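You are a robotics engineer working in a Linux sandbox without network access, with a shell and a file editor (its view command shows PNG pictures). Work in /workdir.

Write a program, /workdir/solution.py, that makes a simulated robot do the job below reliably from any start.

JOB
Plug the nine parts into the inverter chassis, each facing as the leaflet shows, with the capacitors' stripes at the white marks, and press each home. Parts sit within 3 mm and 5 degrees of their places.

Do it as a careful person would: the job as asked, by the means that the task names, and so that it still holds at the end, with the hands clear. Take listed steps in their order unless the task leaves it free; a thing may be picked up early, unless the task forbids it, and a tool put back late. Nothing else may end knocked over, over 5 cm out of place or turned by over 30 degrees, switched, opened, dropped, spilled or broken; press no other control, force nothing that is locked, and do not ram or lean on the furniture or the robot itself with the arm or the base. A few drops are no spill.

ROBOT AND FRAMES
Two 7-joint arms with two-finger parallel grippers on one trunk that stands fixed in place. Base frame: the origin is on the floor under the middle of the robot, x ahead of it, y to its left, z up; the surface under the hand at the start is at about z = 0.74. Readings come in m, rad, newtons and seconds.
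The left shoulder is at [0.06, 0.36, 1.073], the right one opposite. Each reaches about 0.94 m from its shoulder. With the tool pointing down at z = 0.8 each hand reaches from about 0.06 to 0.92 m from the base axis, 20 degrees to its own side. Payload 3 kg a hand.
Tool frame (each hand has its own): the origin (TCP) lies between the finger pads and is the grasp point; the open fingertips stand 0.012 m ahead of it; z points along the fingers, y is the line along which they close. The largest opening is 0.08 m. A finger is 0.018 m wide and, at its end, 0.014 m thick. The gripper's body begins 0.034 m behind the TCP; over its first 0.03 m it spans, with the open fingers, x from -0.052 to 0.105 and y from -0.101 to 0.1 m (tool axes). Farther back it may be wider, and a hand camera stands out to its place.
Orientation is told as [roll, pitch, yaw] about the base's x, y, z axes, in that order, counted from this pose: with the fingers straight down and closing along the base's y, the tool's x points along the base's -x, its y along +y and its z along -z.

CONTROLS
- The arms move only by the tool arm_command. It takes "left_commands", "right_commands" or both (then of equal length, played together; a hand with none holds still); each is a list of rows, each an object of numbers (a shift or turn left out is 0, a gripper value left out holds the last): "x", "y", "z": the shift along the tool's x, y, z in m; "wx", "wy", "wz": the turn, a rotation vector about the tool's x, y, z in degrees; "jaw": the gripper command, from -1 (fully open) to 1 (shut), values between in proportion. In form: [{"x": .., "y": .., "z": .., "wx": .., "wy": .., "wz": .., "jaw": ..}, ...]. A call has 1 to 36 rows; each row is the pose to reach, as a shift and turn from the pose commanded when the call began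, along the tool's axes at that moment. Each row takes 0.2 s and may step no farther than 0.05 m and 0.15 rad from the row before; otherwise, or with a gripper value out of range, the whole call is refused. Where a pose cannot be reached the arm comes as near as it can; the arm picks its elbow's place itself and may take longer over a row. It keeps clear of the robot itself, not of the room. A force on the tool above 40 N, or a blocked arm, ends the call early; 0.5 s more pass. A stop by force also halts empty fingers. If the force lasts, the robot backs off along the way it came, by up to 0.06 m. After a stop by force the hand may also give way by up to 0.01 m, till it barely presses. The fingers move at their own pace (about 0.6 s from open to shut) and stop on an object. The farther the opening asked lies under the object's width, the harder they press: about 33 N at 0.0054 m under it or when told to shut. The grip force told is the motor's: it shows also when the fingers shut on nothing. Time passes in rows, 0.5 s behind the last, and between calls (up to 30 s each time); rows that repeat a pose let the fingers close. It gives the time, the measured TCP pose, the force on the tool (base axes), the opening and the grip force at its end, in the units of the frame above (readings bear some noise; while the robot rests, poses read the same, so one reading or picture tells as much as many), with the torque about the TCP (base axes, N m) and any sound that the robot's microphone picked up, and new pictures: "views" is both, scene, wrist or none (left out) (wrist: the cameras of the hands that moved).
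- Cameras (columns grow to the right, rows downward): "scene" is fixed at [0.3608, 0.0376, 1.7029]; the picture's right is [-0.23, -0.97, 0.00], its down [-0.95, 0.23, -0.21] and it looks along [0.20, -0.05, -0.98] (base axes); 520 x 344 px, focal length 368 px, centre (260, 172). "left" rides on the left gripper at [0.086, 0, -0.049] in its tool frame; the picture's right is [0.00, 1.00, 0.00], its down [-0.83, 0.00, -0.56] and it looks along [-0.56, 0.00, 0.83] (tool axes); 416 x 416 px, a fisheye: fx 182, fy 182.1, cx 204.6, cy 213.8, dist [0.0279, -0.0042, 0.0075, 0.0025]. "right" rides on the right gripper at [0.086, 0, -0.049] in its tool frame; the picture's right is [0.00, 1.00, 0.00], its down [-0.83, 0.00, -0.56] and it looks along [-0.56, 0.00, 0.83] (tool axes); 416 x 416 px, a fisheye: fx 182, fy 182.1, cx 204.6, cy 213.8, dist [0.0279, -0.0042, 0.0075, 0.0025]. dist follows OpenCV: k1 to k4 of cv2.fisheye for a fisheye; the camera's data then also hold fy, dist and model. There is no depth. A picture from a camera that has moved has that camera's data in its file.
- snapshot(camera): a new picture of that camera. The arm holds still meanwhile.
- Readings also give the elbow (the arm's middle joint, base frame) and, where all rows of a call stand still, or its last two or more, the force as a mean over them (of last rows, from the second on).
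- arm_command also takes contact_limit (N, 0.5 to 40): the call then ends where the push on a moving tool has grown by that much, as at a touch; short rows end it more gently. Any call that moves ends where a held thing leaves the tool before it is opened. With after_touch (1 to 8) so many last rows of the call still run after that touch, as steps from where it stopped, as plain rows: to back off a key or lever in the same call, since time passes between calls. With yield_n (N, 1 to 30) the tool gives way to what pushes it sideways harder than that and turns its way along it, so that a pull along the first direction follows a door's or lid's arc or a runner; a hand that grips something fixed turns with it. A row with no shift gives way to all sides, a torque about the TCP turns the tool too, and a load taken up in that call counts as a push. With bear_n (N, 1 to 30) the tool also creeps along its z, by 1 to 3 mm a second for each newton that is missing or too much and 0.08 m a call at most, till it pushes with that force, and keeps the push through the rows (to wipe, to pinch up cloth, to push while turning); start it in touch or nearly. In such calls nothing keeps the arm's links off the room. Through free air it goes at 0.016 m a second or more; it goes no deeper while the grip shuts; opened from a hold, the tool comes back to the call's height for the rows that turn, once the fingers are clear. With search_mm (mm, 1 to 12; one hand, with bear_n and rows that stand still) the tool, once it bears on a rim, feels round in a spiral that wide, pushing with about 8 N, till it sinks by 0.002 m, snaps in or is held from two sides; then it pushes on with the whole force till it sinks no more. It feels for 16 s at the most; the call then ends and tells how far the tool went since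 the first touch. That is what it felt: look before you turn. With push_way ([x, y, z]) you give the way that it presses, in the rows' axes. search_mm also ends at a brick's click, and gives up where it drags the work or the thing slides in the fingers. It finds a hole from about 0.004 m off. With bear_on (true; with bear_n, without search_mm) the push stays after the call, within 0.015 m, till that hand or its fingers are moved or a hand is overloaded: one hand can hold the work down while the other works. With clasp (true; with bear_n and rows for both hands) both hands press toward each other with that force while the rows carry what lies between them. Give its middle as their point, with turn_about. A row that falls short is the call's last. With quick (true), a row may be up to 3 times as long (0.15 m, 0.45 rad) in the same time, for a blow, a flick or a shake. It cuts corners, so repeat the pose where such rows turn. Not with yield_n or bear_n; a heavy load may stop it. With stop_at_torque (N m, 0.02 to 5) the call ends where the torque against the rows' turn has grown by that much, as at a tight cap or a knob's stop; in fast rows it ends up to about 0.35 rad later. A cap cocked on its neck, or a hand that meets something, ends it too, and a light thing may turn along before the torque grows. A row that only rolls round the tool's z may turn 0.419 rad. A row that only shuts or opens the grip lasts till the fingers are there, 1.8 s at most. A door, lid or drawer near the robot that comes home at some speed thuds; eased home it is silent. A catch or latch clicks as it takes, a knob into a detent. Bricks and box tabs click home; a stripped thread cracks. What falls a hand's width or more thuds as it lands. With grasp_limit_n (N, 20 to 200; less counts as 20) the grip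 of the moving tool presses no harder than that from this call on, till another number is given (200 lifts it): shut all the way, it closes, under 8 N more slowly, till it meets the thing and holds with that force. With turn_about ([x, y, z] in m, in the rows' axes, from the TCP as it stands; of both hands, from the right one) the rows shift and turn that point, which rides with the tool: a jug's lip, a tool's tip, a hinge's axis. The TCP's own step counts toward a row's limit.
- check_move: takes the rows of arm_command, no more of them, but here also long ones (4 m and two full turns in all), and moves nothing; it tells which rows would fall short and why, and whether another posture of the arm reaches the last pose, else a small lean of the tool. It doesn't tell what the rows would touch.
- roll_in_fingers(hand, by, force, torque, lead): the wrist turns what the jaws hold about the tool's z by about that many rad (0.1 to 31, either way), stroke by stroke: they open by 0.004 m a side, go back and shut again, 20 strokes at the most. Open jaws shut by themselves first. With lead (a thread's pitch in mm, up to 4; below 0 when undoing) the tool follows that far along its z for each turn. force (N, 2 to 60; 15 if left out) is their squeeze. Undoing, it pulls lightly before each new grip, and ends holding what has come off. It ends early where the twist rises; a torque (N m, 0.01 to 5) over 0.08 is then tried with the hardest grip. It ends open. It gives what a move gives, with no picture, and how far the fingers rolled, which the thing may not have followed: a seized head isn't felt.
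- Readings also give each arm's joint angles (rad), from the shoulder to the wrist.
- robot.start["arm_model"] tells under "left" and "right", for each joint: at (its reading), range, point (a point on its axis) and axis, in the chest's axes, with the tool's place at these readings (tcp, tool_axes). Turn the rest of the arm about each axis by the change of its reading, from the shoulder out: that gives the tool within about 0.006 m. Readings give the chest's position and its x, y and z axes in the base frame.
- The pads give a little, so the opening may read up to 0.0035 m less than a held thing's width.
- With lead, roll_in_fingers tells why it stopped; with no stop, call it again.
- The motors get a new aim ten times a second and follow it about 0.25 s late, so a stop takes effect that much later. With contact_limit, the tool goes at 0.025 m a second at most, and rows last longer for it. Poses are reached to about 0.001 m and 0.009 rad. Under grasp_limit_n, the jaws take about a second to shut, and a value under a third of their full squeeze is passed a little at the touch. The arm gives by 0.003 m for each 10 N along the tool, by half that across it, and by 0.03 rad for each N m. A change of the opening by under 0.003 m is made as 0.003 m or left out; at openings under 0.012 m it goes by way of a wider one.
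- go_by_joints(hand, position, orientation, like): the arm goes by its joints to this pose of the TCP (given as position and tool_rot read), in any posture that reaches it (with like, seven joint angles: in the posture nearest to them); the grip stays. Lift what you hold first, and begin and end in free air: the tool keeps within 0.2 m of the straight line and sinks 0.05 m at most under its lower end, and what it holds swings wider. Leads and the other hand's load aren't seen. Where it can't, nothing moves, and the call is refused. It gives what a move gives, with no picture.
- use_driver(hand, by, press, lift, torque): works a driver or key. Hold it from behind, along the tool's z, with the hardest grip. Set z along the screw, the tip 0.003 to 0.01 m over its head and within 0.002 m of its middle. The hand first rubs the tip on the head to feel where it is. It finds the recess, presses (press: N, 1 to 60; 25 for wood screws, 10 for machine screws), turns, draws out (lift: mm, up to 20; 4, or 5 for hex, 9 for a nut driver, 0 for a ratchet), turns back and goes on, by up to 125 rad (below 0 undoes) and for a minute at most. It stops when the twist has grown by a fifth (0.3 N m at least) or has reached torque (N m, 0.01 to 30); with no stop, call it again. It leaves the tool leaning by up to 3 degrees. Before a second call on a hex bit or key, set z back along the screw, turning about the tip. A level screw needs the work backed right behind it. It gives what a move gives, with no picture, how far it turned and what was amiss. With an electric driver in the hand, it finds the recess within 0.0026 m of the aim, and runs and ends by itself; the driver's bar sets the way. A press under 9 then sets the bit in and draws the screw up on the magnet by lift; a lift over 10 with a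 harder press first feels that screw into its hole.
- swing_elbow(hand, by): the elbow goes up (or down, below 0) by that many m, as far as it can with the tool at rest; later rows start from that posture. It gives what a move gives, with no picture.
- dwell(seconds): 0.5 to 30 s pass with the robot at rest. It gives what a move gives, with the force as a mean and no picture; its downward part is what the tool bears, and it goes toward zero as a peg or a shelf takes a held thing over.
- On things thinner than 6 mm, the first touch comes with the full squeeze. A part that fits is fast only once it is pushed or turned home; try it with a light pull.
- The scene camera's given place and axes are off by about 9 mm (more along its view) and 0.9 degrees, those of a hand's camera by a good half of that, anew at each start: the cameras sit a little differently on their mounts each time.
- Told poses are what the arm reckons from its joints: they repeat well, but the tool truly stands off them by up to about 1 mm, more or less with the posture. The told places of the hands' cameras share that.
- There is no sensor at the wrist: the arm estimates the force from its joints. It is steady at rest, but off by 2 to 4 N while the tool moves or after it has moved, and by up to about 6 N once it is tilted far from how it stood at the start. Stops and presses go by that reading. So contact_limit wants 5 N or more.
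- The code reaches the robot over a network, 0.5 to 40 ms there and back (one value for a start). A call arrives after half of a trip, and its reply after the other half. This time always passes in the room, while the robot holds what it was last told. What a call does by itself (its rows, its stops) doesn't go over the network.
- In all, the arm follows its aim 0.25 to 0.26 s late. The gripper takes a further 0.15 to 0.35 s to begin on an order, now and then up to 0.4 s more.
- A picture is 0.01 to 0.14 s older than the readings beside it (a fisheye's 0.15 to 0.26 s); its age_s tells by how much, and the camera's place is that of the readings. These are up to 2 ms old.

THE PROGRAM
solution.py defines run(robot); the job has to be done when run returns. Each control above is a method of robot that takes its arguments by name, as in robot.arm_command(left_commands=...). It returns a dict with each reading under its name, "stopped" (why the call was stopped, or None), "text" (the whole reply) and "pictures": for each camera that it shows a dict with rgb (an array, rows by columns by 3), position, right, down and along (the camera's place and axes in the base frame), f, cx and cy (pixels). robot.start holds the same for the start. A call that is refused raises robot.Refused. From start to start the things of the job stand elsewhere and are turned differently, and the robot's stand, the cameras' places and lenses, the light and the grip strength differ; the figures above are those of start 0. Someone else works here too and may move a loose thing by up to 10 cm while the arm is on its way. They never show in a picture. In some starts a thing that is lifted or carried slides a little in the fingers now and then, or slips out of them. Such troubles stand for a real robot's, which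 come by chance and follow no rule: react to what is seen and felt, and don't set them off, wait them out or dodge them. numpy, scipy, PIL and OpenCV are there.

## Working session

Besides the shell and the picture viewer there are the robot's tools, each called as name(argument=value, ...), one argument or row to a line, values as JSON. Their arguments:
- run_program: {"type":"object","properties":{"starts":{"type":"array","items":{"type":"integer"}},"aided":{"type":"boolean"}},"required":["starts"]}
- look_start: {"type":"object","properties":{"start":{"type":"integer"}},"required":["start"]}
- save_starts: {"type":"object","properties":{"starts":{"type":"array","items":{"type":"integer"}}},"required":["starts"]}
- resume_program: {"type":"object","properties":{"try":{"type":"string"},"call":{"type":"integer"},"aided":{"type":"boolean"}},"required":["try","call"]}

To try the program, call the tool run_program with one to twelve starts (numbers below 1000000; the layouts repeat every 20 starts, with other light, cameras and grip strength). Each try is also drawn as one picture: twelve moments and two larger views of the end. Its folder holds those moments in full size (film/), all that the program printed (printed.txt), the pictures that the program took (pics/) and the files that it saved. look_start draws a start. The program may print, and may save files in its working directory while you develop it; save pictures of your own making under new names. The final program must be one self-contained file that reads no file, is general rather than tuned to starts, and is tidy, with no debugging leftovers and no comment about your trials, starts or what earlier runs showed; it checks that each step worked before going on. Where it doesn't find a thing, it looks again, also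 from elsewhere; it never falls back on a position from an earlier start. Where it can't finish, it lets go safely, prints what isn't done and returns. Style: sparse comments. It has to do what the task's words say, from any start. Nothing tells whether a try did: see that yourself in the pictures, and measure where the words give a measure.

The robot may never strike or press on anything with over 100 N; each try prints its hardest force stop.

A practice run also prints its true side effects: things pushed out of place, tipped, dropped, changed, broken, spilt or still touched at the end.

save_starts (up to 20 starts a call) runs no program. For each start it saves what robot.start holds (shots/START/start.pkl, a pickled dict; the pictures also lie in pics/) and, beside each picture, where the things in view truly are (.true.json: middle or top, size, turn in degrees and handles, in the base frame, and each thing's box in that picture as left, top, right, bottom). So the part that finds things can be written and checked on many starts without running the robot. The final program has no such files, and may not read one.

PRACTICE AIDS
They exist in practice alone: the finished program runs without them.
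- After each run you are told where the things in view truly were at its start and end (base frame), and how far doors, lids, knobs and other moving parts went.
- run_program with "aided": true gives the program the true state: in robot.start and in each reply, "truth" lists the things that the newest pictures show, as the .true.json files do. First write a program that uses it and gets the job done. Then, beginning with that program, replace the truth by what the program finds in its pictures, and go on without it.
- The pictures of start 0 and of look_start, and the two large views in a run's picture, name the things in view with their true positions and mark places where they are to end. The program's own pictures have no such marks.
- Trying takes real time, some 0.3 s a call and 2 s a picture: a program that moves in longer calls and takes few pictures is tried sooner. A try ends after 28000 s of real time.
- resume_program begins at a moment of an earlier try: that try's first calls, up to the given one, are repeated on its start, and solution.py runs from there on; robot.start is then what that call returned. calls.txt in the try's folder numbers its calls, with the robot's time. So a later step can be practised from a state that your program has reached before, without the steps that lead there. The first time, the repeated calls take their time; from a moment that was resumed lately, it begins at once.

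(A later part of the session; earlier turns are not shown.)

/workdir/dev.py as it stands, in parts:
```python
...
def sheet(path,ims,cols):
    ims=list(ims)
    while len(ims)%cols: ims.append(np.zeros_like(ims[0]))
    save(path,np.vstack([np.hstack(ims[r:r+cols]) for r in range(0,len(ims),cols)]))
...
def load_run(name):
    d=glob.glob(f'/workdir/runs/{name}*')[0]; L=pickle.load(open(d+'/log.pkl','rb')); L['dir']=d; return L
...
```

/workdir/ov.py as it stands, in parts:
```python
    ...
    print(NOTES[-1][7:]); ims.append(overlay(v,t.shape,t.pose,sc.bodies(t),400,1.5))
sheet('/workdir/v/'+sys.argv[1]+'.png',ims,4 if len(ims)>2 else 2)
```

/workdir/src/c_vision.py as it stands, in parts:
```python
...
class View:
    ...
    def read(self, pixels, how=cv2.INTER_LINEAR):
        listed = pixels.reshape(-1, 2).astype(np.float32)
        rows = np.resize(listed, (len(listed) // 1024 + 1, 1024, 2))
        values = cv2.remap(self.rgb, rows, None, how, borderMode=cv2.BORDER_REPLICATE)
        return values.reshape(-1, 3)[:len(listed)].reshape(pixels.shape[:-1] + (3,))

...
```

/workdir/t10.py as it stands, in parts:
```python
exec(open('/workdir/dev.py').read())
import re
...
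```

run_program(
  starts=[40,42,45,46,47,48,49,50,52,54,55,56],
)

```text
start 40: the program ran to its end; ended at 409 s after 173 calls; force stops 0; side effects: none; picture: runs/015_start40/film.png
truly, at the start (base frame, m): inverter chassis middle [0.563, 0.045, 0.768], turned -107.0 degrees; link capacitor middle [0.64, 0.318, 0.772], turned -90.0 degrees; link capacitor middle [0.64, 0.242, 0.772], turned -90.0 degrees; green terminal block middle [0.503, 0.331, 0.759], turned -179.0 degrees; cartridge fuse middle [0.544, 0.25, 0.76], turned -90.0 degrees; yellow relay middle [0.654, -0.167, 0.767], turned -94.0 degrees; orange terminal block middle [0.648, -0.246, 0.761], turned -94.0 degrees; driver card middle [0.593, -0.162, 0.77], turned -94.0 degrees; driver card middle [0.587, -0.242, 0.77], turned -94.0 degrees; control module middle [0.537, -0.245, 0.757], turned 132.0 degrees; module tray middle [0.591, -0.202, 0.747], turned -94.0 degrees; capacitor tray middle [0.59, 0.28, 0.749], turned -90.0 degrees; green banana plug middle [0.772, 0.296, 0.751], turned -90.0 degrees; green banana plug middle [0.772, 0.336, 0.751], turned -90.0 degrees; yellow banana plug middle [0.772, -0.256, 0.751], turned -90.0 degrees; yellow banana plug middle [0.772, -0.216, 0.751], turned -90.0 degrees
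truly, at the end (base frame, m): inverter chassis middle [0.563, 0.045, 0.768], turned -107.0 degrees; link capacitor middle [0.614, 0.054, 0.806], turned -108.0 degrees; link capacitor middle [0.631, 0.11, 0.806], turned -107.0 degrees; green terminal block middle [0.539, 0.145, 0.795], turned -107.0 degrees; cartridge fuse middle [0.579, 0.115, 0.792], turned -107.0 degrees; yellow relay middle [0.599, -0.002, 0.802], turned -107.0 degrees; orange terminal block middle [0.583, -0.053, 0.795], turned -107.0 degrees; driver card middle [0.558, 0.038, 0.805], turned -106.0 degrees; driver card middle [0.539, -0.025, 0.805], turned -107.0 degrees; control module middle [0.518, 0.067, 0.793], turned -107.0 degrees; capacitor tray middle [0.589, 0.28, 0.749], turned -90.0 degrees; grey t-shirt middle [0.709, 0.66, 0.769], its own corners (two of the hem, then the upper outer ends) [[0.613, 0.786, 0.745], [0.607, 0.582, 0.742], [0.683, 0.744, 0.759], [0.788, 0.711, 0.769]], the middle of its top edge [0.805, 0.736, 0.742], 21% lying open
All nine parts are home.

start 42: the program ran to its end; ended at 485 s after 208 calls; force stops 0; side effects: none; picture: runs/015_start42/film.png
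truly, at the start (base frame, m): inverter chassis middle [0.65, -0.007, 0.768], turned -98.0 degrees; link capacitor middle [0.69, 0.268, 0.772], turned -90.0 degrees; link capacitor middle [0.69, 0.192, 0.772], turned -90.0 degrees; green terminal block middle [0.63, 0.356, 0.748], turned 19.0 degrees; cartridge fuse middle [0.594, 0.2, 0.76], turned -90.0 degrees; yellow relay middle [0.7, -0.21, 0.767], turned -90.0 degrees; orange terminal block middle [0.7, -0.29, 0.761], turned -90.0 degrees; driver card middle [0.639, -0.21, 0.77], turned -90.0 degrees; driver card middle [0.639, -0.29, 0.77], turned -90.0 degrees; control module middle [0.554, -0.297, 0.757], turned 95.0 degrees; module tray middle [0.64, -0.25, 0.747], turned -90.0 degrees; capacitor tray middle [0.64, 0.23, 0.749], turned -90.0 degrees; yellow banana plug middle [0.822, -0.306, 0.751], turned -90.0 degrees; yellow banana plug middle [0.822, -0.266, 0.751], turned -90.0 degrees; blue banana plug middle [0.822, -0.342, 0.751], turned -90.0 degrees; blue banana plug middle [0.822, -0.382, 0.751], turned -90.0 degrees
truly, at the end (base frame, m): inverter chassis middle [0.648, -0.008, 0.768], turned -99.0 degrees; link capacitor middle [0.697, 0.009, 0.806], turned -100.0 degrees; link capacitor middle [0.706, 0.067, 0.806], turned -99.0 degrees; green terminal block middle [0.61, 0.088, 0.795], turned -99.0 degrees; cartridge fuse middle [0.653, 0.065, 0.792], turned -99.0 degrees; yellow relay middle [0.691, -0.048, 0.801], turned -99.0 degrees; orange terminal block middle [0.682, -0.102, 0.795], turned -99.0 degrees; driver card middle [0.645, -0.015, 0.805], turned -99.0 degrees; driver card middle [0.634, -0.08, 0.805], turned -99.0 degrees; control module middle [0.6, 0.008, 0.793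], turned -98.0 degrees; module tray middle [0.64, -0.25, 0.747], turned -90.0 degrees
second driver card: the second driver card isn't where it was
All nine parts are home.

start 45: the program ran to its end; ended at 513 s after 218 calls; force stops 0; side effects: none; picture: runs/015_start45/film.png
truly, at the start (base frame, m): inverter chassis middle [0.599, -0.072, 0.768], turned -90.0 degrees; link capacitor middle [0.64, 0.218, 0.772], turned -90.0 degrees; link capacitor middle [0.64, 0.142, 0.772], turned -90.0 degrees; green terminal block middle [0.581, 0.248, 0.759], turned 125.0 degrees; cartridge fuse middle [0.544, 0.15, 0.76], turned -90.0 degrees; yellow relay middle [0.659, -0.265, 0.767], turned -89.0 degrees; orange terminal block middle [0.66, -0.345, 0.761], turned -89.0 degrees; driver card middle [0.598, -0.266, 0.77], turned -89.0 degrees; driver card middle [0.6, -0.346, 0.77], turned -89.0 degrees; control module middle [0.517, -0.249, 0.757], turned -80.0 degrees; module tray middle [0.6, -0.306, 0.747], turned -89.0 degrees; capacitor tray middle [0.59, 0.18, 0.749], turned -90.0 degrees; yellow banana plug middle [0.772, -0.316, 0.751], turned -90.0 degrees; yellow banana plug middle [0.772, -0.356, 0.751], turned -90.0 degrees; blue banana plug middle [0.772, -0.392, 0.751], turned -90.0 degrees; green banana plug middle [0.772, 0.196, 0.751], turned -90.0 degrees
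truly, at the end (base frame, m): inverter chassis middle [0.598, -0.072, 0.768], turned -90.0 degrees; link capacitor middle [0.643, -0.048, 0.806], turned -90.0 degrees; link capacitor middle [0.643, 0.01, 0.806], turned -92.0 degrees; green terminal block middle [0.544, 0.015, 0.795], turned -90.0 degrees; cartridge fuse middle [0.591, -0.001, 0.792], turned -90.0 degrees; yellow relay middle [0.646, -0.106, 0.802], turned -90.0 degrees; orange terminal block middle [0.646, -0.16, 0.795], turned -89.0 degrees; driver card middle [0.595, -0.08, 0.805], turned -89.0 degrees; driver card middle [0.596, -0.146, 0.805], turned -90.0 degrees; control module middle [0.547, -0.064, 0.793], turned -90.0 degrees; module tray middle [0.599, -0.306, 0.747], turned -89.0 degrees; grey t-shirt middle [0.709, 0.56, 0.769], its own corners (two of the hem, then the upper outer ends) [[0.613, 0.686, 0.745], [0.607, 0.482, 0.742], [0.684, 0.643, 0.759], [0.788, 0.611, 0.769]], the middle of its top edge [0.805, 0.636, 0.742], 21% lying open
second capacitor: the left arm stopped in row 5 (left hand): the held thing left the tool; the commanded pose is now the measured one
All nine parts are home.

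start 46: the program ran to its end; ended at 465 s after 194 calls; force stops 0; side effects: none; picture: runs/015_start46/film.png
truly, at the start (base frame, m): inverter chassis middle [0.638, 0.047, 0.768], turned -92.0 degrees; link capacitor middle [0.69, 0.318, 0.772], turned -90.0 degrees; link capacitor middle [0.69, 0.242, 0.772], turned -90.0 degrees; green terminal block middle [0.507, 0.234, 0.748], turned 80.0 degrees; cartridge fuse middle [0.594, 0.25, 0.76], turned -90.0 degrees; yellow relay middle [0.675, -0.146, 0.767], turned -85.0 degrees; orange terminal block middle [0.682, -0.225, 0.761], turned -85.0 degrees; driver card middle [0.615, -0.151, 0.77], turned -85.0 degrees; driver card middle [0.622, -0.231, 0.77], turned -85.0 degrees; control module middle [0.546, -0.243, 0.756], turned -74.0 degrees; capacitor tray middle [0.64, 0.28, 0.749], turned -90.0 degrees; module tray middle [0.619, -0.191, 0.747], turned -85.0 degrees; yellow banana plug middle [0.822, -0.216, 0.751], turned -90.0 degrees; yellow banana plug middle [0.822, -0.256, 0.751], turned -90.0 degrees; blue banana plug middle [0.822, -0.292, 0.751], turned -90.0 degrees; blue banana plug middle [0.822, -0.332, 0.751], turned -90.0 degrees
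truly, at the end (base frame, m): inverter chassis middle [0.637, 0.047, 0.768], turned -92.0 degrees; link capacitor middle [0.684, 0.07, 0.806], turned -93.0 degrees; link capacitor middle [0.686, 0.128, 0.806], turned -93.0 degrees; green terminal block middle [0.588, 0.137, 0.795], turned -93.0 degrees; cartridge fuse middle [0.633, 0.119, 0.792], turned -92.0 degrees; yellow relay middle [0.684, 0.012, 0.802], turned -92.0 degrees; orange terminal block middle [0.682, -0.042, 0.795], turned -91.0 degrees; driver card middle [0.634, 0.04, 0.805], turned -92.0 degrees; driver card middle [0.632, -0.026, 0.805], turned -92.0 degrees; control module middle [0.587, 0.057, 0.793], turned -92.0 degrees; capacitor tray middle [0.64, 0.28, 0.749], turned -90.0 degrees
All nine parts are home.

start 47: the program ran to its end; ended at 483 s after 191 calls; force stops 0; side effects: none; picture: runs/015_start47/film.png
truly, at the start (base frame, m): inverter chassis middle [0.565, 0.142, 0.768], turned 66.0 degrees; link capacitor middle [0.64, 0.418, 0.772], turned -90.0 degrees; link capacitor middle [0.64, 0.342, 0.772], turned -90.0 degrees; green terminal block middle [0.583, 0.384, 0.759], turned -11.0 degrees; cartridge fuse middle [0.544, 0.35, 0.76], turned -90.0 degrees; yellow relay middle [0.653, -0.064, 0.767], turned -92.0 degrees; orange terminal block middle [0.65, -0.144, 0.761], turned -92.0 degrees; driver card middle [0.592, -0.062, 0.77], turned -92.0 degrees; driver card middle [0.59, -0.142, 0.77], turned -92.0 degrees; control module middle [0.512, -0.139, 0.757], turned 117.0 degrees; blue banana plug middle [0.772, -0.192, 0.751], turned -90.0 degrees; capacitor tray middle [0.59, 0.38, 0.749], turned -90.0 degrees; yellow banana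 plug middle [0.772, -0.156, 0.751], turned -90.0 degrees; blue banana plug middle [0.772, -0.232, 0.751], turned -90.0 degrees; yellow banana plug middle [0.772, -0.116, 0.751], turned -90.0 degrees; module tray middle [0.592, -0.102, 0.747], turned -92.0 degrees
truly, at the end (base frame, m): inverter chassis middle [0.564, 0.142, 0.768], turned 66.0 degrees; link capacitor middle [0.512, 0.139, 0.806], turned 66.0 degrees; link capacitor middle [0.488, 0.086, 0.806], turned 66.0 degrees; green terminal block middle [0.575, 0.04, 0.795], turned 66.0 degrees; cartridge fuse middle [0.54, 0.074, 0.792], turned 66.0 degrees; yellow relay middle [0.535, 0.192, 0.802], turned 66.0 degrees; orange terminal block middle [0.556, 0.242, 0.795], turned 66.0 degrees; driver card middle [0.57, 0.149, 0.805], turned 66.0 degrees; driver card middle [0.596, 0.209, 0.805], turned 66.0 degrees; control module middle [0.606, 0.114, 0.793], turned 66.0 degrees; capacitor tray middle [0.588, 0.38, 0.749], turned -90.0 degrees
first driver card: the first driver card isn't where it was
All nine parts are home.

start 48: the program ran to its end; ended at 469 s after 181 calls; force stops 0; side effects: none; picture: runs/015_start48/film.png
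truly, at the start (base frame, m): inverter chassis middle [0.516, -0.011, 0.768], turned 124.0 degrees; link capacitor middle [0.64, 0.268, 0.772], turned -90.0 degrees; link capacitor middle [0.64, 0.192, 0.772], turned -90.0 degrees; green terminal block middle [0.543, 0.302, 0.756], turned -169.0 degrees; cartridge fuse middle [0.544, 0.2, 0.76], turned -90.0 degrees; yellow relay middle [0.65, -0.21, 0.767], turned -90.0 degrees; orange terminal block middle [0.65, -0.29, 0.761], turned -90.0 degrees; driver card middle [0.589, -0.21, 0.77], turned -90.0 degrees; driver card middle [0.589, -0.29, 0.77], turned -90.0 degrees; control module middle [0.554, -0.203, 0.757], turned -88.0 degrees; module tray middle [0.59, -0.25, 0.747], turned -90.0 degrees; capacitor tray middle [0.59, 0.23, 0.749], turned -90.0 degrees; green banana plug middle [0.772, 0.246, 0.751], turned -90.0 degrees; yellow banana plug middle [0.772, -0.266, 0.751], turned -90.0 degrees; green banana plug middle [0.772, 0.286, 0.751], turned -90.0 degrees; yellow banana plug middle [0.772, -0.306, 0.751], turned -90.0 degrees
truly, at the end (base frame, m): inverter chassis middle [0.516, -0.011, 0.768], turned 124.0 degrees; link capacitor middle [0.491, -0.057, 0.806], turned 123.0 degrees; link capacitor middle [0.523, -0.105, 0.806], turned 125.0 degrees; green terminal block middle [0.608, -0.056, 0.796], turned 124.0 degrees; cartridge fuse middle [0.561, -0.068, 0.792], turned 124.0 degrees; yellow relay middle [0.457, -0.01, 0.802], turned 123.0 degrees; orange terminal block middle [0.427, 0.035, 0.795], turned 124.0 degrees; driver card middle [0.514, -0.003, 0.805], turned 124.0 degrees; driver card middle [0.476, 0.051, 0.805], turned 125.0 degrees; control module middle [0.562, 0.01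, 0.793], turned 124.0 degrees; grey t-shirt middle [0.709, 0.61, 0.769], its own corners (two of the hem, then the upper outer ends) [[0.613, 0.736, 0.745], [0.607, 0.532, 0.742], [0.683, 0.694, 0.759], [0.788, 0.661, 0.769]], the middle of its top edge [0.805, 0.686, 0.742], 21% lying open; module tray middle [0.589, -0.25, 0.747], turned -90.0 degrees; capacitor tray middle [0.59, 0.23, 0.749], turned -90.0 degrees
All nine parts are home.

start 49: the program ran to its end; ended at 433 s after 180 calls; force stops 0; side effects: none; picture: runs/015_start49/film.png
truly, at the start (base frame, m): inverter chassis middle [0.584, 0.09, 0.768], turned -162.0 degrees; link capacitor middle [0.74, 0.368, 0.772], turned -90.0 degrees; link capacitor middle [0.74, 0.292, 0.772], turned -90.0 degrees; green terminal block middle [0.693, 0.433, 0.754], turned 24.0 degrees; cartridge fuse middle [0.644, 0.3, 0.76], turned -90.0 degrees; yellow relay middle [0.748, -0.105, 0.767], turned -84.0 degrees; orange terminal block middle [0.756, -0.185, 0.761], turned -84.0 degrees; driver card middle [0.688, -0.112, 0.77], turned -84.0 degrees; driver card middle [0.696, -0.191, 0.77], turned -84.0 degrees; control module middle [0.588, -0.217, 0.752], turned 109.0 degrees; capacitor tray middle [0.69, 0.33, 0.749], turned -90.0 degrees; module tray middle [0.692, -0.152, 0.747], turned -84.0 degrees; green banana plug middle [0.872, 0.346, 0.751], turned -90.0 degrees; green banana plug middle [0.872, 0.386, 0.751], turned -90.0 degrees
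truly, at the end (base frame, m): inverter chassis middle [0.583, 0.09, 0.768], turned -162.0 degrees; link capacitor middle [0.62, 0.054, 0.806], turned -162.0 degrees; link capacitor middle [0.675, 0.072, 0.806], turned -162.0 degrees; green terminal block middle [0.65, 0.167, 0.795], turned -162.0 degrees; cartridge fuse middle [0.65, 0.118, 0.792], turned -162.0 degrees; yellow relay middle [0.566, 0.034, 0.802], turned -162.0 degrees; orange terminal block middle [0.515, 0.017, 0.795], turned -162.0 degrees; driver card middle [0.575, 0.09, 0.805], turned -162.0 degrees; driver card middle [0.512, 0.069, 0.805], turned -162.0 degrees; control module middle [0.575, 0.14, 0.793], turned -161.0 degrees; capacitor tray middle [0.69, 0.33, 0.749], turned -90.0 degrees
All nine parts are home.

start 50: the program ran to its end; ended at 421 s after 176 calls; force stops 0; side effects: none; picture: runs/015_start50/film.png
truly, at the start (base frame, m): inverter chassis middle [0.571, 0.141, 0.768], turned -17.0 degrees; link capacitor middle [0.632, 0.408, 0.772], turned -94.0 degrees; link capacitor middle [0.627, 0.332, 0.772], turned -94.0 degrees; green terminal block middle [0.51, 0.443, 0.759], turned 74.0 degrees; cartridge fuse middle [0.532, 0.346, 0.76], turned -94.0 degrees; yellow relay middle [0.65, -0.051, 0.767], turned -93.0 degrees; orange terminal block middle [0.646, -0.131, 0.761], turned -93.0 degrees; driver card middle [0.59, -0.049, 0.77], turned -93.0 degrees; driver card middle [0.586, -0.128, 0.77], turned -93.0 degrees; control module middle [0.513, -0.037, 0.757], turned -48.0 degrees; capacitor tray middle [0.58, 0.373, 0.749], turned -94.0 degrees; blue banana plug middle [0.772, -0.192, 0.751], turned -90.0 degrees; yellow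 banana plug middle [0.772, -0.156, 0.751], turned -90.0 degrees; module tray middle [0.588, -0.089, 0.747], turned -93.0 degrees; blue banana plug middle [0.772, -0.232, 0.751], turned -90.0 degrees; yellow banana plug middle [0.772, -0.116, 0.751], turned -90.0 degrees
truly, at the end (base frame, m): inverter chassis middle [0.57, 0.141, 0.768], turned -16.0 degrees; link capacitor middle [0.56, 0.192, 0.806], turned -17.0 degrees; link capacitor middle [0.505, 0.209, 0.806], turned -17.0 degrees; green terminal block middle [0.471, 0.116, 0.795], turned -16.0 degrees; cartridge fuse middle [0.499, 0.156, 0.792], turned -16.0 degrees; yellow relay middle [0.616, 0.177, 0.802], turned -17.0 degrees; orange terminal block middle [0.668, 0.162, 0.795], turned -16.0 degrees; driver card middle [0.577, 0.137, 0.805], turned -16.0 degrees; driver card middle [0.64, 0.118, 0.805], turned -16.0 degrees; control module middle [0.548, 0.096, 0.793], turned -17.0 degrees; capacitor tray middle [0.579, 0.374, 0.749], turned -94.0 degrees
All nine parts are home.

start 52: the program ran to its end; ended at 433 s after 176 calls; force stops 0; side effects: none; picture: runs/015_start52/film.png
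truly, at the start (base frame, m): inverter chassis middle [0.488, 0.117, 0.768], turned -18.0 degrees; link capacitor middle [0.631, 0.418, 0.772], turned -88.0 degrees; link capacitor middle [0.633, 0.342, 0.772], turned -88.0 degrees; green terminal block middle [0.573, 0.502, 0.754], turned -150.0 degrees; cartridge fuse middle [0.537, 0.348, 0.76], turned -88.0 degrees; yellow relay middle [0.636, -0.064, 0.767], turned -91.0 degrees; orange terminal block middle [0.634, -0.144, 0.761], turned -91.0 degrees; driver card middle [0.576, -0.063, 0.77], turned -91.0 degrees; driver card middle [0.574, -0.143, 0.77], turned -91.0 degrees; control module middle [0.498, -0.15, 0.757], turned 59.0 degrees; module tray middle [0.575, -0.103, 0.747], turned -91.0 degrees; capacitor tray middle [0.582, 0.379, 0.749], turned -88.0 degrees; yellow banana plug middle [0.772, -0.116, 0.751], turned -90.0 degrees; yellow banana plug middle [0.772, -0.156, 0.751], turned -90.0 degrees; blue banana plug middle [0.772, -0.192, 0.751], turned -90.0 degrees; blue banana plug middle [0.772, -0.232, 0.751], turned -90.0 degrees
truly, at the end (base frame, m): inverter chassis middle [0.488, 0.118, 0.768], turned -18.0 degrees; link capacitor middle [0.479, 0.169, 0.806], turned -18.0 degrees; link capacitor middle [0.424, 0.187, 0.806], turned -18.0 degrees; green terminal block middle [0.388, 0.096, 0.795], turned -18.0 degrees; cartridge fuse middle [0.418, 0.134, 0.792], turned -18.0 degrees; yellow relay middle [0.535, 0.153, 0.802], turned -18.0 degrees; orange terminal block middle [0.587, 0.136, 0.795], turned -18.0 degrees; driver card middle [0.495, 0.113, 0.805], turned -18.0 degrees; driver card middle [0.558, 0.093, 0.805], turned -18.0 degrees; control module middle [0.465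, 0.073, 0.793], turned -18.0 degrees; capacitor tray middle [0.582, 0.379, 0.749], turned -88.0 degrees
All nine parts are home.

start 54: the program ran to its end; ended at 522 s after 201 calls; force stops 0; side effects: none; picture: runs/015_start54/film.png
truly, at the start (base frame, m): inverter chassis middle [0.539, -0.057, 0.768], turned 71.0 degrees; link capacitor middle [0.69, 0.218, 0.772], turned -90.0 degrees; link capacitor middle [0.69, 0.142, 0.772], turned -90.0 degrees; green terminal block middle [0.635, 0.282, 0.754], turned -14.0 degrees; cartridge fuse middle [0.594, 0.15, 0.76], turned -90.0 degrees; yellow relay middle [0.7, -0.26, 0.767], turned -90.0 degrees; orange terminal block middle [0.7, -0.34, 0.761], turned -90.0 degrees; driver card middle [0.639, -0.26, 0.77], turned -90.0 degrees; driver card middle [0.639, -0.34, 0.77], turned -90.0 degrees; control module middle [0.56, -0.336, 0.757], turned 178.0 degrees; module tray middle [0.64, -0.3, 0.747], turned -90.0 degrees; capacitor tray middle [0.64, 0.18, 0.749], turned -90.0 degrees; yellow banana plug middle [0.822, -0.316, 0.751], turned -90.0 degrees; yellow banana plug middle [0.822, -0.356, 0.751], turned -90.0 degrees; green banana plug middle [0.822, 0.196, 0.751], turned -90.0 degrees; blue banana plug middle [0.822, -0.392, 0.751], turned -90.0 degrees
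truly, at the end (base frame, m): inverter chassis middle [0.538, -0.057, 0.768], turned 71.0 degrees; link capacitor middle [0.487, -0.064, 0.806], turned 71.0 degrees; link capacitor middle [0.468, -0.119, 0.806], turned 71.0 degrees; green terminal block middle [0.558, -0.157, 0.795], turned 72.0 degrees; cartridge fuse middle [0.52, -0.127, 0.792], turned 71.0 degrees; yellow relay middle [0.504, -0.009, 0.802], turned 71.0 degrees; orange terminal block middle [0.521, 0.042, 0.795], turned 71.0 degrees; driver card middle [0.543, -0.05, 0.805], turned 71.0 degrees; driver card middle [0.565, 0.013, 0.805], turned 71.0 degrees; control module middle [0.583, -0.08, 0.793], turned 71.0 degrees; module tray middle [0.639, -0.3, 0.747], turned -90.0 degrees; grey t-shirt middle [0.759, 0.56, 0.769], its own corners (two of the hem, then the upper outer ends) [[0.663, 0.686, 0.745], [0.657, 0.482, 0.742], [0.734, 0.643, 0.759], [0.838, 0.611, 0.769]], the middle of its top edge [0.855, 0.636, 0.742], 21% lying open
All nine parts are home.

start 55: the program ran to its end; ended at 429 s after 177 calls; force stops 0; side effects: none; picture: runs/015_start55/film.png
truly, at the start (base frame, m): inverter chassis middle [0.589, 0.057, 0.768], turned -89.0 degrees; link capacitor middle [0.64, 0.318, 0.772], turned -90.0 degrees; link capacitor middle [0.64, 0.242, 0.772], turned -90.0 degrees; green terminal block middle [0.607, 0.402, 0.754], turned -13.0 degrees; cartridge fuse middle [0.544, 0.25, 0.76], turned -90.0 degrees; yellow relay middle [0.656, -0.168, 0.767], turned -95.0 degrees; orange terminal block middle [0.65, -0.248, 0.761], turned -95.0 degrees; driver card middle [0.596, -0.163, 0.77], turned -95.0 degrees; driver card middle [0.59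, -0.243, 0.77], turned -95.0 degrees; control module middle [0.522, -0.246, 0.756], turned -67.0 degrees; module tray middle [0.593, -0.203, 0.747], turned -95.0 degrees; yellow banana plug middle [0.772, -0.256, 0.751], turned -90.0 degrees; blue banana plug middle [0.772, -0.292, 0.751], turned -90.0 degrees; capacitor tray middle [0.59, 0.28, 0.749], turned -90.0 degrees; yellow banana plug middle [0.772, -0.216, 0.751], turned -90.0 degrees; blue banana plug middle [0.772, -0.332, 0.751], turned -90.0 degrees
truly, at the end (base frame, m): inverter chassis middle [0.589, 0.056, 0.768], turned -89.0 degrees; link capacitor middle [0.634, 0.081, 0.806], turned -90.0 degrees; link capacitor middle [0.633, 0.139, 0.806], turned -91.0 degrees; green terminal block middle [0.535, 0.143, 0.795], turned -89.0 degrees; cartridge fuse middle [0.581, 0.128, 0.792], turned -89.0 degrees; yellow relay middle [0.638, 0.023, 0.801], turned -89.0 degrees; orange terminal block middle [0.639, -0.031, 0.795], turned -89.0 degrees; driver card middle [0.586, 0.048, 0.805], turned -89.0 degrees; driver card middle [0.588, -0.018, 0.805], turned -89.0 degrees; control module middle [0.539, 0.063, 0.793], turned -89.0 degrees; capacitor tray middle [0.589, 0.28, 0.749], turned -90.0 degrees; grey t-shirt middle [0.709, 0.66, 0.769], its own corners (two of the hem, then the upper outer ends) [[0.613, 0.786, 0.745], [0.607, 0.582, 0.742], [0.684, 0.743, 0.759], [0.788, 0.711, 0.769]], the middle of its top edge [0.805, 0.736, 0.742], 21% lying open
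All nine parts are home.

start 56: the program ran to its end; ended at 444 s after 176 calls; force stops 0; side effects: none; picture: runs/015_start56/film.png
truly, at the start (base frame, m): inverter chassis middle [0.536, 0.004, 0.768], turned 14.0 degrees; link capacitor middle [0.677, 0.264, 0.772], turned -90.0 degrees; link capacitor middle [0.677, 0.188, 0.772], turned -90.0 degrees; green terminal block middle [0.639, 0.244, 0.759], turned 90.0 degrees; cartridge fuse middle [0.581, 0.196, 0.76], turned -90.0 degrees; yellow relay middle [0.7, -0.21, 0.767], turned -90.0 degrees; orange terminal block middle [0.7, -0.29, 0.761], turned -90.0 degrees; driver card middle [0.639, -0.21, 0.77], turned -90.0 degrees; driver card middle [0.639, -0.29, 0.77], turned -90.0 degrees; control module middle [0.533, -0.263, 0.752], turned 90.0 degrees; module tray middle [0.64, -0.25, 0.747], turned -90.0 degrees; capacitor tray middle [0.627, 0.226, 0.749], turned -90.0 degrees; yellow banana plug middle [0.822, -0.266, 0.751], turned -90.0 degrees; green banana plug middle [0.822, 0.246, 0.751], turned -90.0 degrees; yellow banana plug middle [0.822, -0.306, 0.751], turned -90.0 degrees; green banana plug middle [0.822, 0.286, 0.751], turned -90.0 degrees
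truly, at the end (base frame, m): inverter chassis middle [0.536, 0.004, 0.768], turned 14.0 degrees; link capacitor middle [0.502, 0.043, 0.806], turned 14.0 degrees; link capacitor middle [0.445, 0.029, 0.806], turned 14.0 degrees; green terminal block middle [0.464, -0.068, 0.795], turned 14.0 degrees; cartridge fuse middle [0.468, -0.019, 0.792], turned 14.0 degrees; yellow relay middle [0.557, 0.059, 0.802], turned 14.0 degrees; orange terminal block middle [0.61, 0.073, 0.795], turned 14.0 degrees; driver card middle [0.545, 0.004, 0.805], turned 14.0 degrees; driver card middle [0.609, 0.02, 0.804], turned 14.0 degrees; control module middle [0.541, -0.046, 0.793], turned 14.0 degrees; module tray middle [0.639, -0.25, 0.747], turned -90.0 degrees
All nine parts are home.
```

```bash
cd /workdir; rm -rf src_v2; cp -r src src_v2; python3 brief.py 015
```

```text
== 015_start40 v53 end None
v20 found green terminal block [0.5027, 0.331, 0.7598] -178.89 0.44
v23 found control module [0.537, -0.2454, 0.7579] 132.24 0.41
v37 held first driver card 0.76 [0.8 -0.2 2.2 | -0.12 -0.75 0.25] 0.62 [1.2 -0.3 1.0 | -0.17 -0.53 0.30] [0.62, 0.76, 0.75, 0.49, 0.39, 0.55]
== 015_start42 v62 end None
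v20 found green terminal block [0.6298, 0.3557, 0.7492] 19.32 90.84
v23 found control module [0.5541, -0.2975, 0.7578] 95.25 0.54
v26 plan green terminal block left 15.56 [0.0, -0.0086, 0.0295] 30.84 60.00 22.00 32.00 None [0.426, 0.046, 0.74] 0.00
v26 check 19 left hand would fall short: row 18, 19 (row 18: joint 5, 6 at its end (1 is at the shoulder); short by 0.021 m and 0.611 rad; another posture of the arm reaches the last 
v26 plan green terminal block left 15.63 [0.0, -0.0086, 0.0295] 30.84 60.00 22.00 32.00 None [0.426, 0.046, 0.74] 0.00
v34 track chassis 0.64 0.20 [-0.7 1.5 0.9 | -0.14 -0.11 0.21] 
v35 track chassis 0.63 0.27 [-0.2 -0.3 0.6 | -0.11 -0.10 -0.07] 
v43 held second driver card 0.51 [0.9 -0.4 4.5 | 0.24 -1.16 0.10] 0.48 [-0.5 -0.6 -0.3 | 0.08 0.20 -0.04] [0.48, 0.41, 0.51, 0.49, 0.35, 0.32]
v45 track second driver card 0.45 0.94 [-1.1 2.2 -0.1 | -1.64 0.59 -0.19] other
v45 TROUBLE second driver card the second driver card isn't where it was
v48 track second driver card 0.69 0.98 [0.1 -0.1 0.6 | -4.25 -0.17 0.20] 
v49 press 30 364.40 None [8.5, 0.7, 2.0] None
v50 track second driver card 0.59 0.92 [0.1 0.0 0.3 | 0.84 -0.19 0.82] 
v53 track chassis 0.58 0.23 [0.3 0.6 1.1 | 0.04 -0.06 -0.13] 
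== 015_start45 v66 end None
v20 found green terminal block [0.5814, 0.2481, 0.7594] 125.11 0.66
v23 found control module [0.5171, -0.249, 0.7573] -79.64 0.35
v28 plug green terminal block True [0.3 -2.4 0.3 | 0.77 0.32 -0.49]
v48 TROUBLE second capacitor the left arm stopped in row 5 (left hand): the held thing left the tool; the commanded pose is now the measured one
v48 EVENT dropped second capacitor [0.6395, 0.2115, 0.875]
v54 found second capacitor [0.7064, 0.216, 0.7698] -98.83 156.56
v54 plan second capacitor left 29.73 [-0.0011, -0.0018, 0.0099] 24.30 45.00 34.60 44.60 None [0.3827, 0.0077, 0.7572] 90.00
v57 track second capacitor 0.87 0.99 [-2.2 1.2 0.4 | 0.18 0.56 -4.34] 
v57 plan second capacitor left 19.44 [-0.0021, -0.0036, 0.0441] 45.21 38.68 34.60 44.60 None [0.3764, -0.0259, 0.7404] 17.45
== 015_start46 v56 end None
v20 found green terminal block [0.5068, 0.2341, 0.7489] 79.45 90.40
v23 found control module [0.546, -0.2438, 0.7567] -74.03 41.30
v26 plan green terminal block right 15.65 [0.0, -0.0079, 0.0303] 50.40 40.00 22.00 32.00 None [0.418, 0.106, 0.74] 0.00
== 015_start47 v57 end None
v20 found green terminal block [0.5826, 0.3837, 0.7598] -11.67 0.67
v23 found control module [0.5123, -0.1391, 0.7574] 116.81 0.12
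v25 held fuse 0.36 [-0.4 0.3 -0.3 | 0.00 -1.31 0.07] 0.36 [-0.4 0.3 -0.3 | 0.00 -1.31 0.07] [0.36, 0.27, 0.06, 0.34, 0.13, 0.11]
v26 track fuse 0.56 0.98 [0.4 0.1 0.1 | 0.03 0.74 -0.17] 
v30 track module tray 0.51 1.00 [-0.4 -1.2 0.6 | 0.01 -0.04 0.20] 
v36 track first driver card 0.55 0.50 [-0.8 -0.2 -0.1 | -0.31 -0.06 -0.01] 
v36 TROUBLE first driver card the first driver card isn't where it was
== 015_start48 v53 end None
v20 found green terminal block [0.5434, 0.302, 0.7568] -129.29 89.96
v23 found control module [0.5539, -0.2039, 0.7578] -87.64 0.64
v26 plan green terminal block right 15.15 [-0.0155, 0.0, 0.0226] 60.00 30.07 16.00 26.00 chassis [0.6084, -0.0552, 0.7817] 0.09
v28 track chassis 0.63 0.07 [-1.4 0.2 0.3 | -0.13 0.07 0.05] 
v28 plug green terminal block True [-0.5 0.1 0.5 | -0.04 -3.15 0.63]
v29 track chassis 0.62 -0.03 [-0.4 -0.1 0.4 | -0.18 0.11 0.08] 
== 015_start49 v54 end None
v20 found green terminal block [0.6929, 0.4334, 0.7549] 24.87 0.74
v23 found control module [0.588, -0.2169, 0.7529] 108.72 0.43
v26 track fuse 0.57 0.97 [-0.5 -0.1 0.0 | 0.05 -0.57 0.03] 
v37 held first driver card 0.56 [0.6 -0.6 4.4 | -0.07 -0.64 0.05] 0.46 [-1.0 -0.6 -0.4 | -0.03 0.95 -0.13] [0.46, 0.55, 0.56, 0.55, 0.47, 0.45]
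== 015_start50 v55 end None
v20 found green terminal block [0.5104, 0.4437, 0.76] 74.62 0.36
v23 found control module [0.5121, -0.0371, 0.7574] -47.76 0.31
v31 held orange terminal block 0.71 [-0.6 -0.1 3.5 | -0.17 1.13 0.02] 0.39 [-0.2 -0.0 0.2 | 0.04 1.05 -0.03] [0.39, 0.71, 0.69, 0.33, 0.71, 0.18]
v46 track capacitor tray 0.83 1.00 [0.3 -3.4 -0.9 | 0.12 0.11 -0.11] other
v47 press 30 349.80 None [-0.5, -1.8, 0.8] stopped in row 6 (left hand): it sank and bears again, or is held from two sides; the commanded pose is now the measured one
v47 plug first capacitor False [-0.9 0.0 3.7 | -0.90 -0.80 0.17]
== 015_start52 v53 end None
v20 found green terminal block [0.5728, 0.5022, 0.7544] -149.44 0.54
v23 found control module [0.4992, -0.1502, 0.7572] 58.87 0.28
== 015_start54 v63 end None
v20 found green terminal block [0.6341, 0.2815, 0.755] -14.43 0.99
v23 track control module 0.33 0.78 [0.1 -0.0 0.2 | 0.17 0.39 1.24] 
v26 track control module 0.22 0.96 [-0.5 -0.0 0.1 | -1.09 0.70 -0.93] 
v41 found control module [0.5836, -0.3557, 0.7577] 176.66 0.38
v49 held second driver card 0.65 [0.6 0.2 4.6 | -0.05 -0.18 -0.04] 0.50 [-0.9 0.4 0.5 | 0.01 1.41 0.01] [0.5, 0.51, 0.65, 0.63, 0.46, 0.38]
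== 015_start55 v53 end None
v20 found green terminal block [0.6068, 0.4011, 0.7548] -13.42 0.27
v23 found control module [0.5227, -0.2464, 0.7568] -66.64 41.75
v31 track chassis 0.70 0.28 [0.6 0.3 0.6 | -0.00 -0.19 -0.17] 
== 015_start56 v53 end None
v20 found green terminal block [0.6395, 0.2435, 0.7601] 90.10 0.52
v23 found control module [0.5336, -0.2632, 0.7521] 89.71 0.93
```

```bash
cd /workdir && ls runs/015_start54; cat runs/015_start54/printed.txt; sed -n 1,75p runs/015_start54/notes.txt | cut -c1-260 | grep -n -i "module\|TROUBLE"; cat > vs.py <<'E'
# vs.py OUT RUN k k k ... plain views
exec(open('/workdir/dev.py').read())
L=load_run(sys.argv[2]); ims=[]
for k in map(int,sys.argv[3:]):
    im=np.array(L['views'][k]['rgb']).copy(); cv2.putText(im,f"v{k} t{L['views'][k]['t']}",(4,16),0,.5,(255,255,0),1); ims.append(im)
sheet('/workdir/v/'+sys.argv[1]+'.png',ims,4)
E
python3 vs.py a 015_start54 15 16 17 20 21 22 23 24 25 26 39 40
```

```text
calls.txt
film
film.png
log.pkl
notes.txt
pics
printed.txt
solution.py
All nine parts are home.
8:  12.7 v17 track module tray 0.78 1.00 [-0.7 1.4 0.6 | 0.11 -0.05 -1.43] 
10:  12.8 v17 nest control module -0.85
23:  20.1 v20 seeds control module [[0.5797, -0.3006, 0.76], [0.546, -0.326, 0.7538], [0.582, -0.334, 0.7538], [0.798, -0.39, 0.768], [0.798, -0.418, 0.768]]
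24:  21.8 v20 match control module [(1932, 159, 89), (184, 25, 99), (1689, 106, 39), (973, -77, 38), (308, 109, 96), (94, 39, 84), (-599, -48, 82), (-410, -131, 99), (-11682, -87, 4), (-10489, 88, 3)]
25:  23.3 v20 match control module [(19377, 178, 1), (19381, 178, 1), (19374, 178, 0), (19384, 178, 1), (19357, 178, 0), (10753, 177, 21), (9904, -2, 2), (9562, -2, 1)]
26:  24.8 v20 match control module [(19260, 178, 1), (11122, -2, 2), (19238, 178, 0), (11192, -2, 1), (5742, -6, 34), (5985, -4, 49), (5339, -21, 31), (5556, 8, 40)]
27:  26.1 v20 match control module [(1544, 152, 83), (1524, -89, 75), (1576, -133, 76), (1297, -91, 95), (1449, 27, 80), (1163, 165, 92), (1230, 107, 86), (1221, 177, 91)]
28:  27.3 v20 match control module [(1507, -115, 85), (1535, -92, 29), (1434, 99, 85), (1327, 97, 103), (1461, -121, 108), (1390, 47, 93), (1444, 44, 112), (1468, -111, 88)]
29:  29.1 v23 match control module [(6938, -178, 61), (7058, 160, 50), (6759, -167, 48), (4749, 0, 47), (4488, -175, 83), (4446, -27, 28), (3941, 13, 42), (3231, -147, 90)]
30:  29.2 v23 track control module 0.33 0.78 [0.1 -0.0 0.2 | 0.17 0.39 1.24] 
31:  30.6 v26 match control module [(6371, 133, 56), (6141, 110, 27), (6736, 97, 12), (6861, 95, 77), (6497, 83, 51), (6234, -94, 41), (6525, 115, 105), (6423, 114, 28)]
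32:  30.7 v26 track control module 0.22 0.96 [-0.5 -0.0 0.1 | -1.09 0.70 -0.93] 
56:  39.0 v33 track module tray 0.83 1.00 [0.1 0.0 0.8 | 0.07 0.06 -0.16] 
65:  40.9 v38 seeds control module [[0.5797, -0.3006, 0.76], [0.57, -0.346, 0.754], [0.602, -0.35, 0.754], [0.806, -0.382, 0.7685], [0.802, -0.414, 0.768]]
66:  42.0 v38 match control module [(-357, -112, 81), (-250, 54, 73), (-208, 101, 85), (-44, -148, 66), (-302, 68, 108), (-476, 105, 85), (-458, 82, 88), (-702, -128, 97), (-3588, -91, 18), (-4329, 90, 21)]
67:  43.0 v38 match control module [(5656, 177, 1), (5666, 177, 0), (5656, 177, 1), (5627, 177, 0), (4651, 177, 23), (5671, 176, 2), (3621, 177, 43), (3236, -12, 19)]
68:  44.0 v38 match control module [(5641, 177, 0), (5613, 177, 0), (3241, -14, 24), (3109, -1, 8), (3289, -1, 6), (3482, -2, 3), (5631, 176, 1), (2252, -10, 37)]
69:  44.9 v38 match control module [(1501, 115, 58), (1426, 102, 77), (1539, 117, 61), (1495, -72, 68), (1188, -106, 84), (1231, -108, 86), (1453, -74, 70), (1198, 112, 120)]
70:  45.8 v38 match control module [(1325, 93, 83), (1245, -124, 93), (1236, -88, 46), (1182, -141, 96), (1219, 87, 40), (1011, 76, 91), (1128, 62, 86), (1307, -141, 67)]
71:  47.5 v41 match control module [(23685, 177, 0), (23668, 177, 0), (23712, 177, 0), (23708, 177, 0), (23678, 177, 0), (22053, 178, 2), (23842, 177, 0), (17040, -177, 8)]
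72:  47.6 v41 track control module 0.83 0.97 [0.1 0.0 -0.0 | 0.14 -0.12 0.11] 
73:  47.6 v41 found control module [0.5836, -0.3557, 0.7577] 176.66 0.38
74:  49.1 v41 plan control module right 2.03 [0.0, -0.0, 0.028] 0.38 0.13 21.80 31.80 chassis [0.5826, -0.0813, 0.7813] 0.13
```

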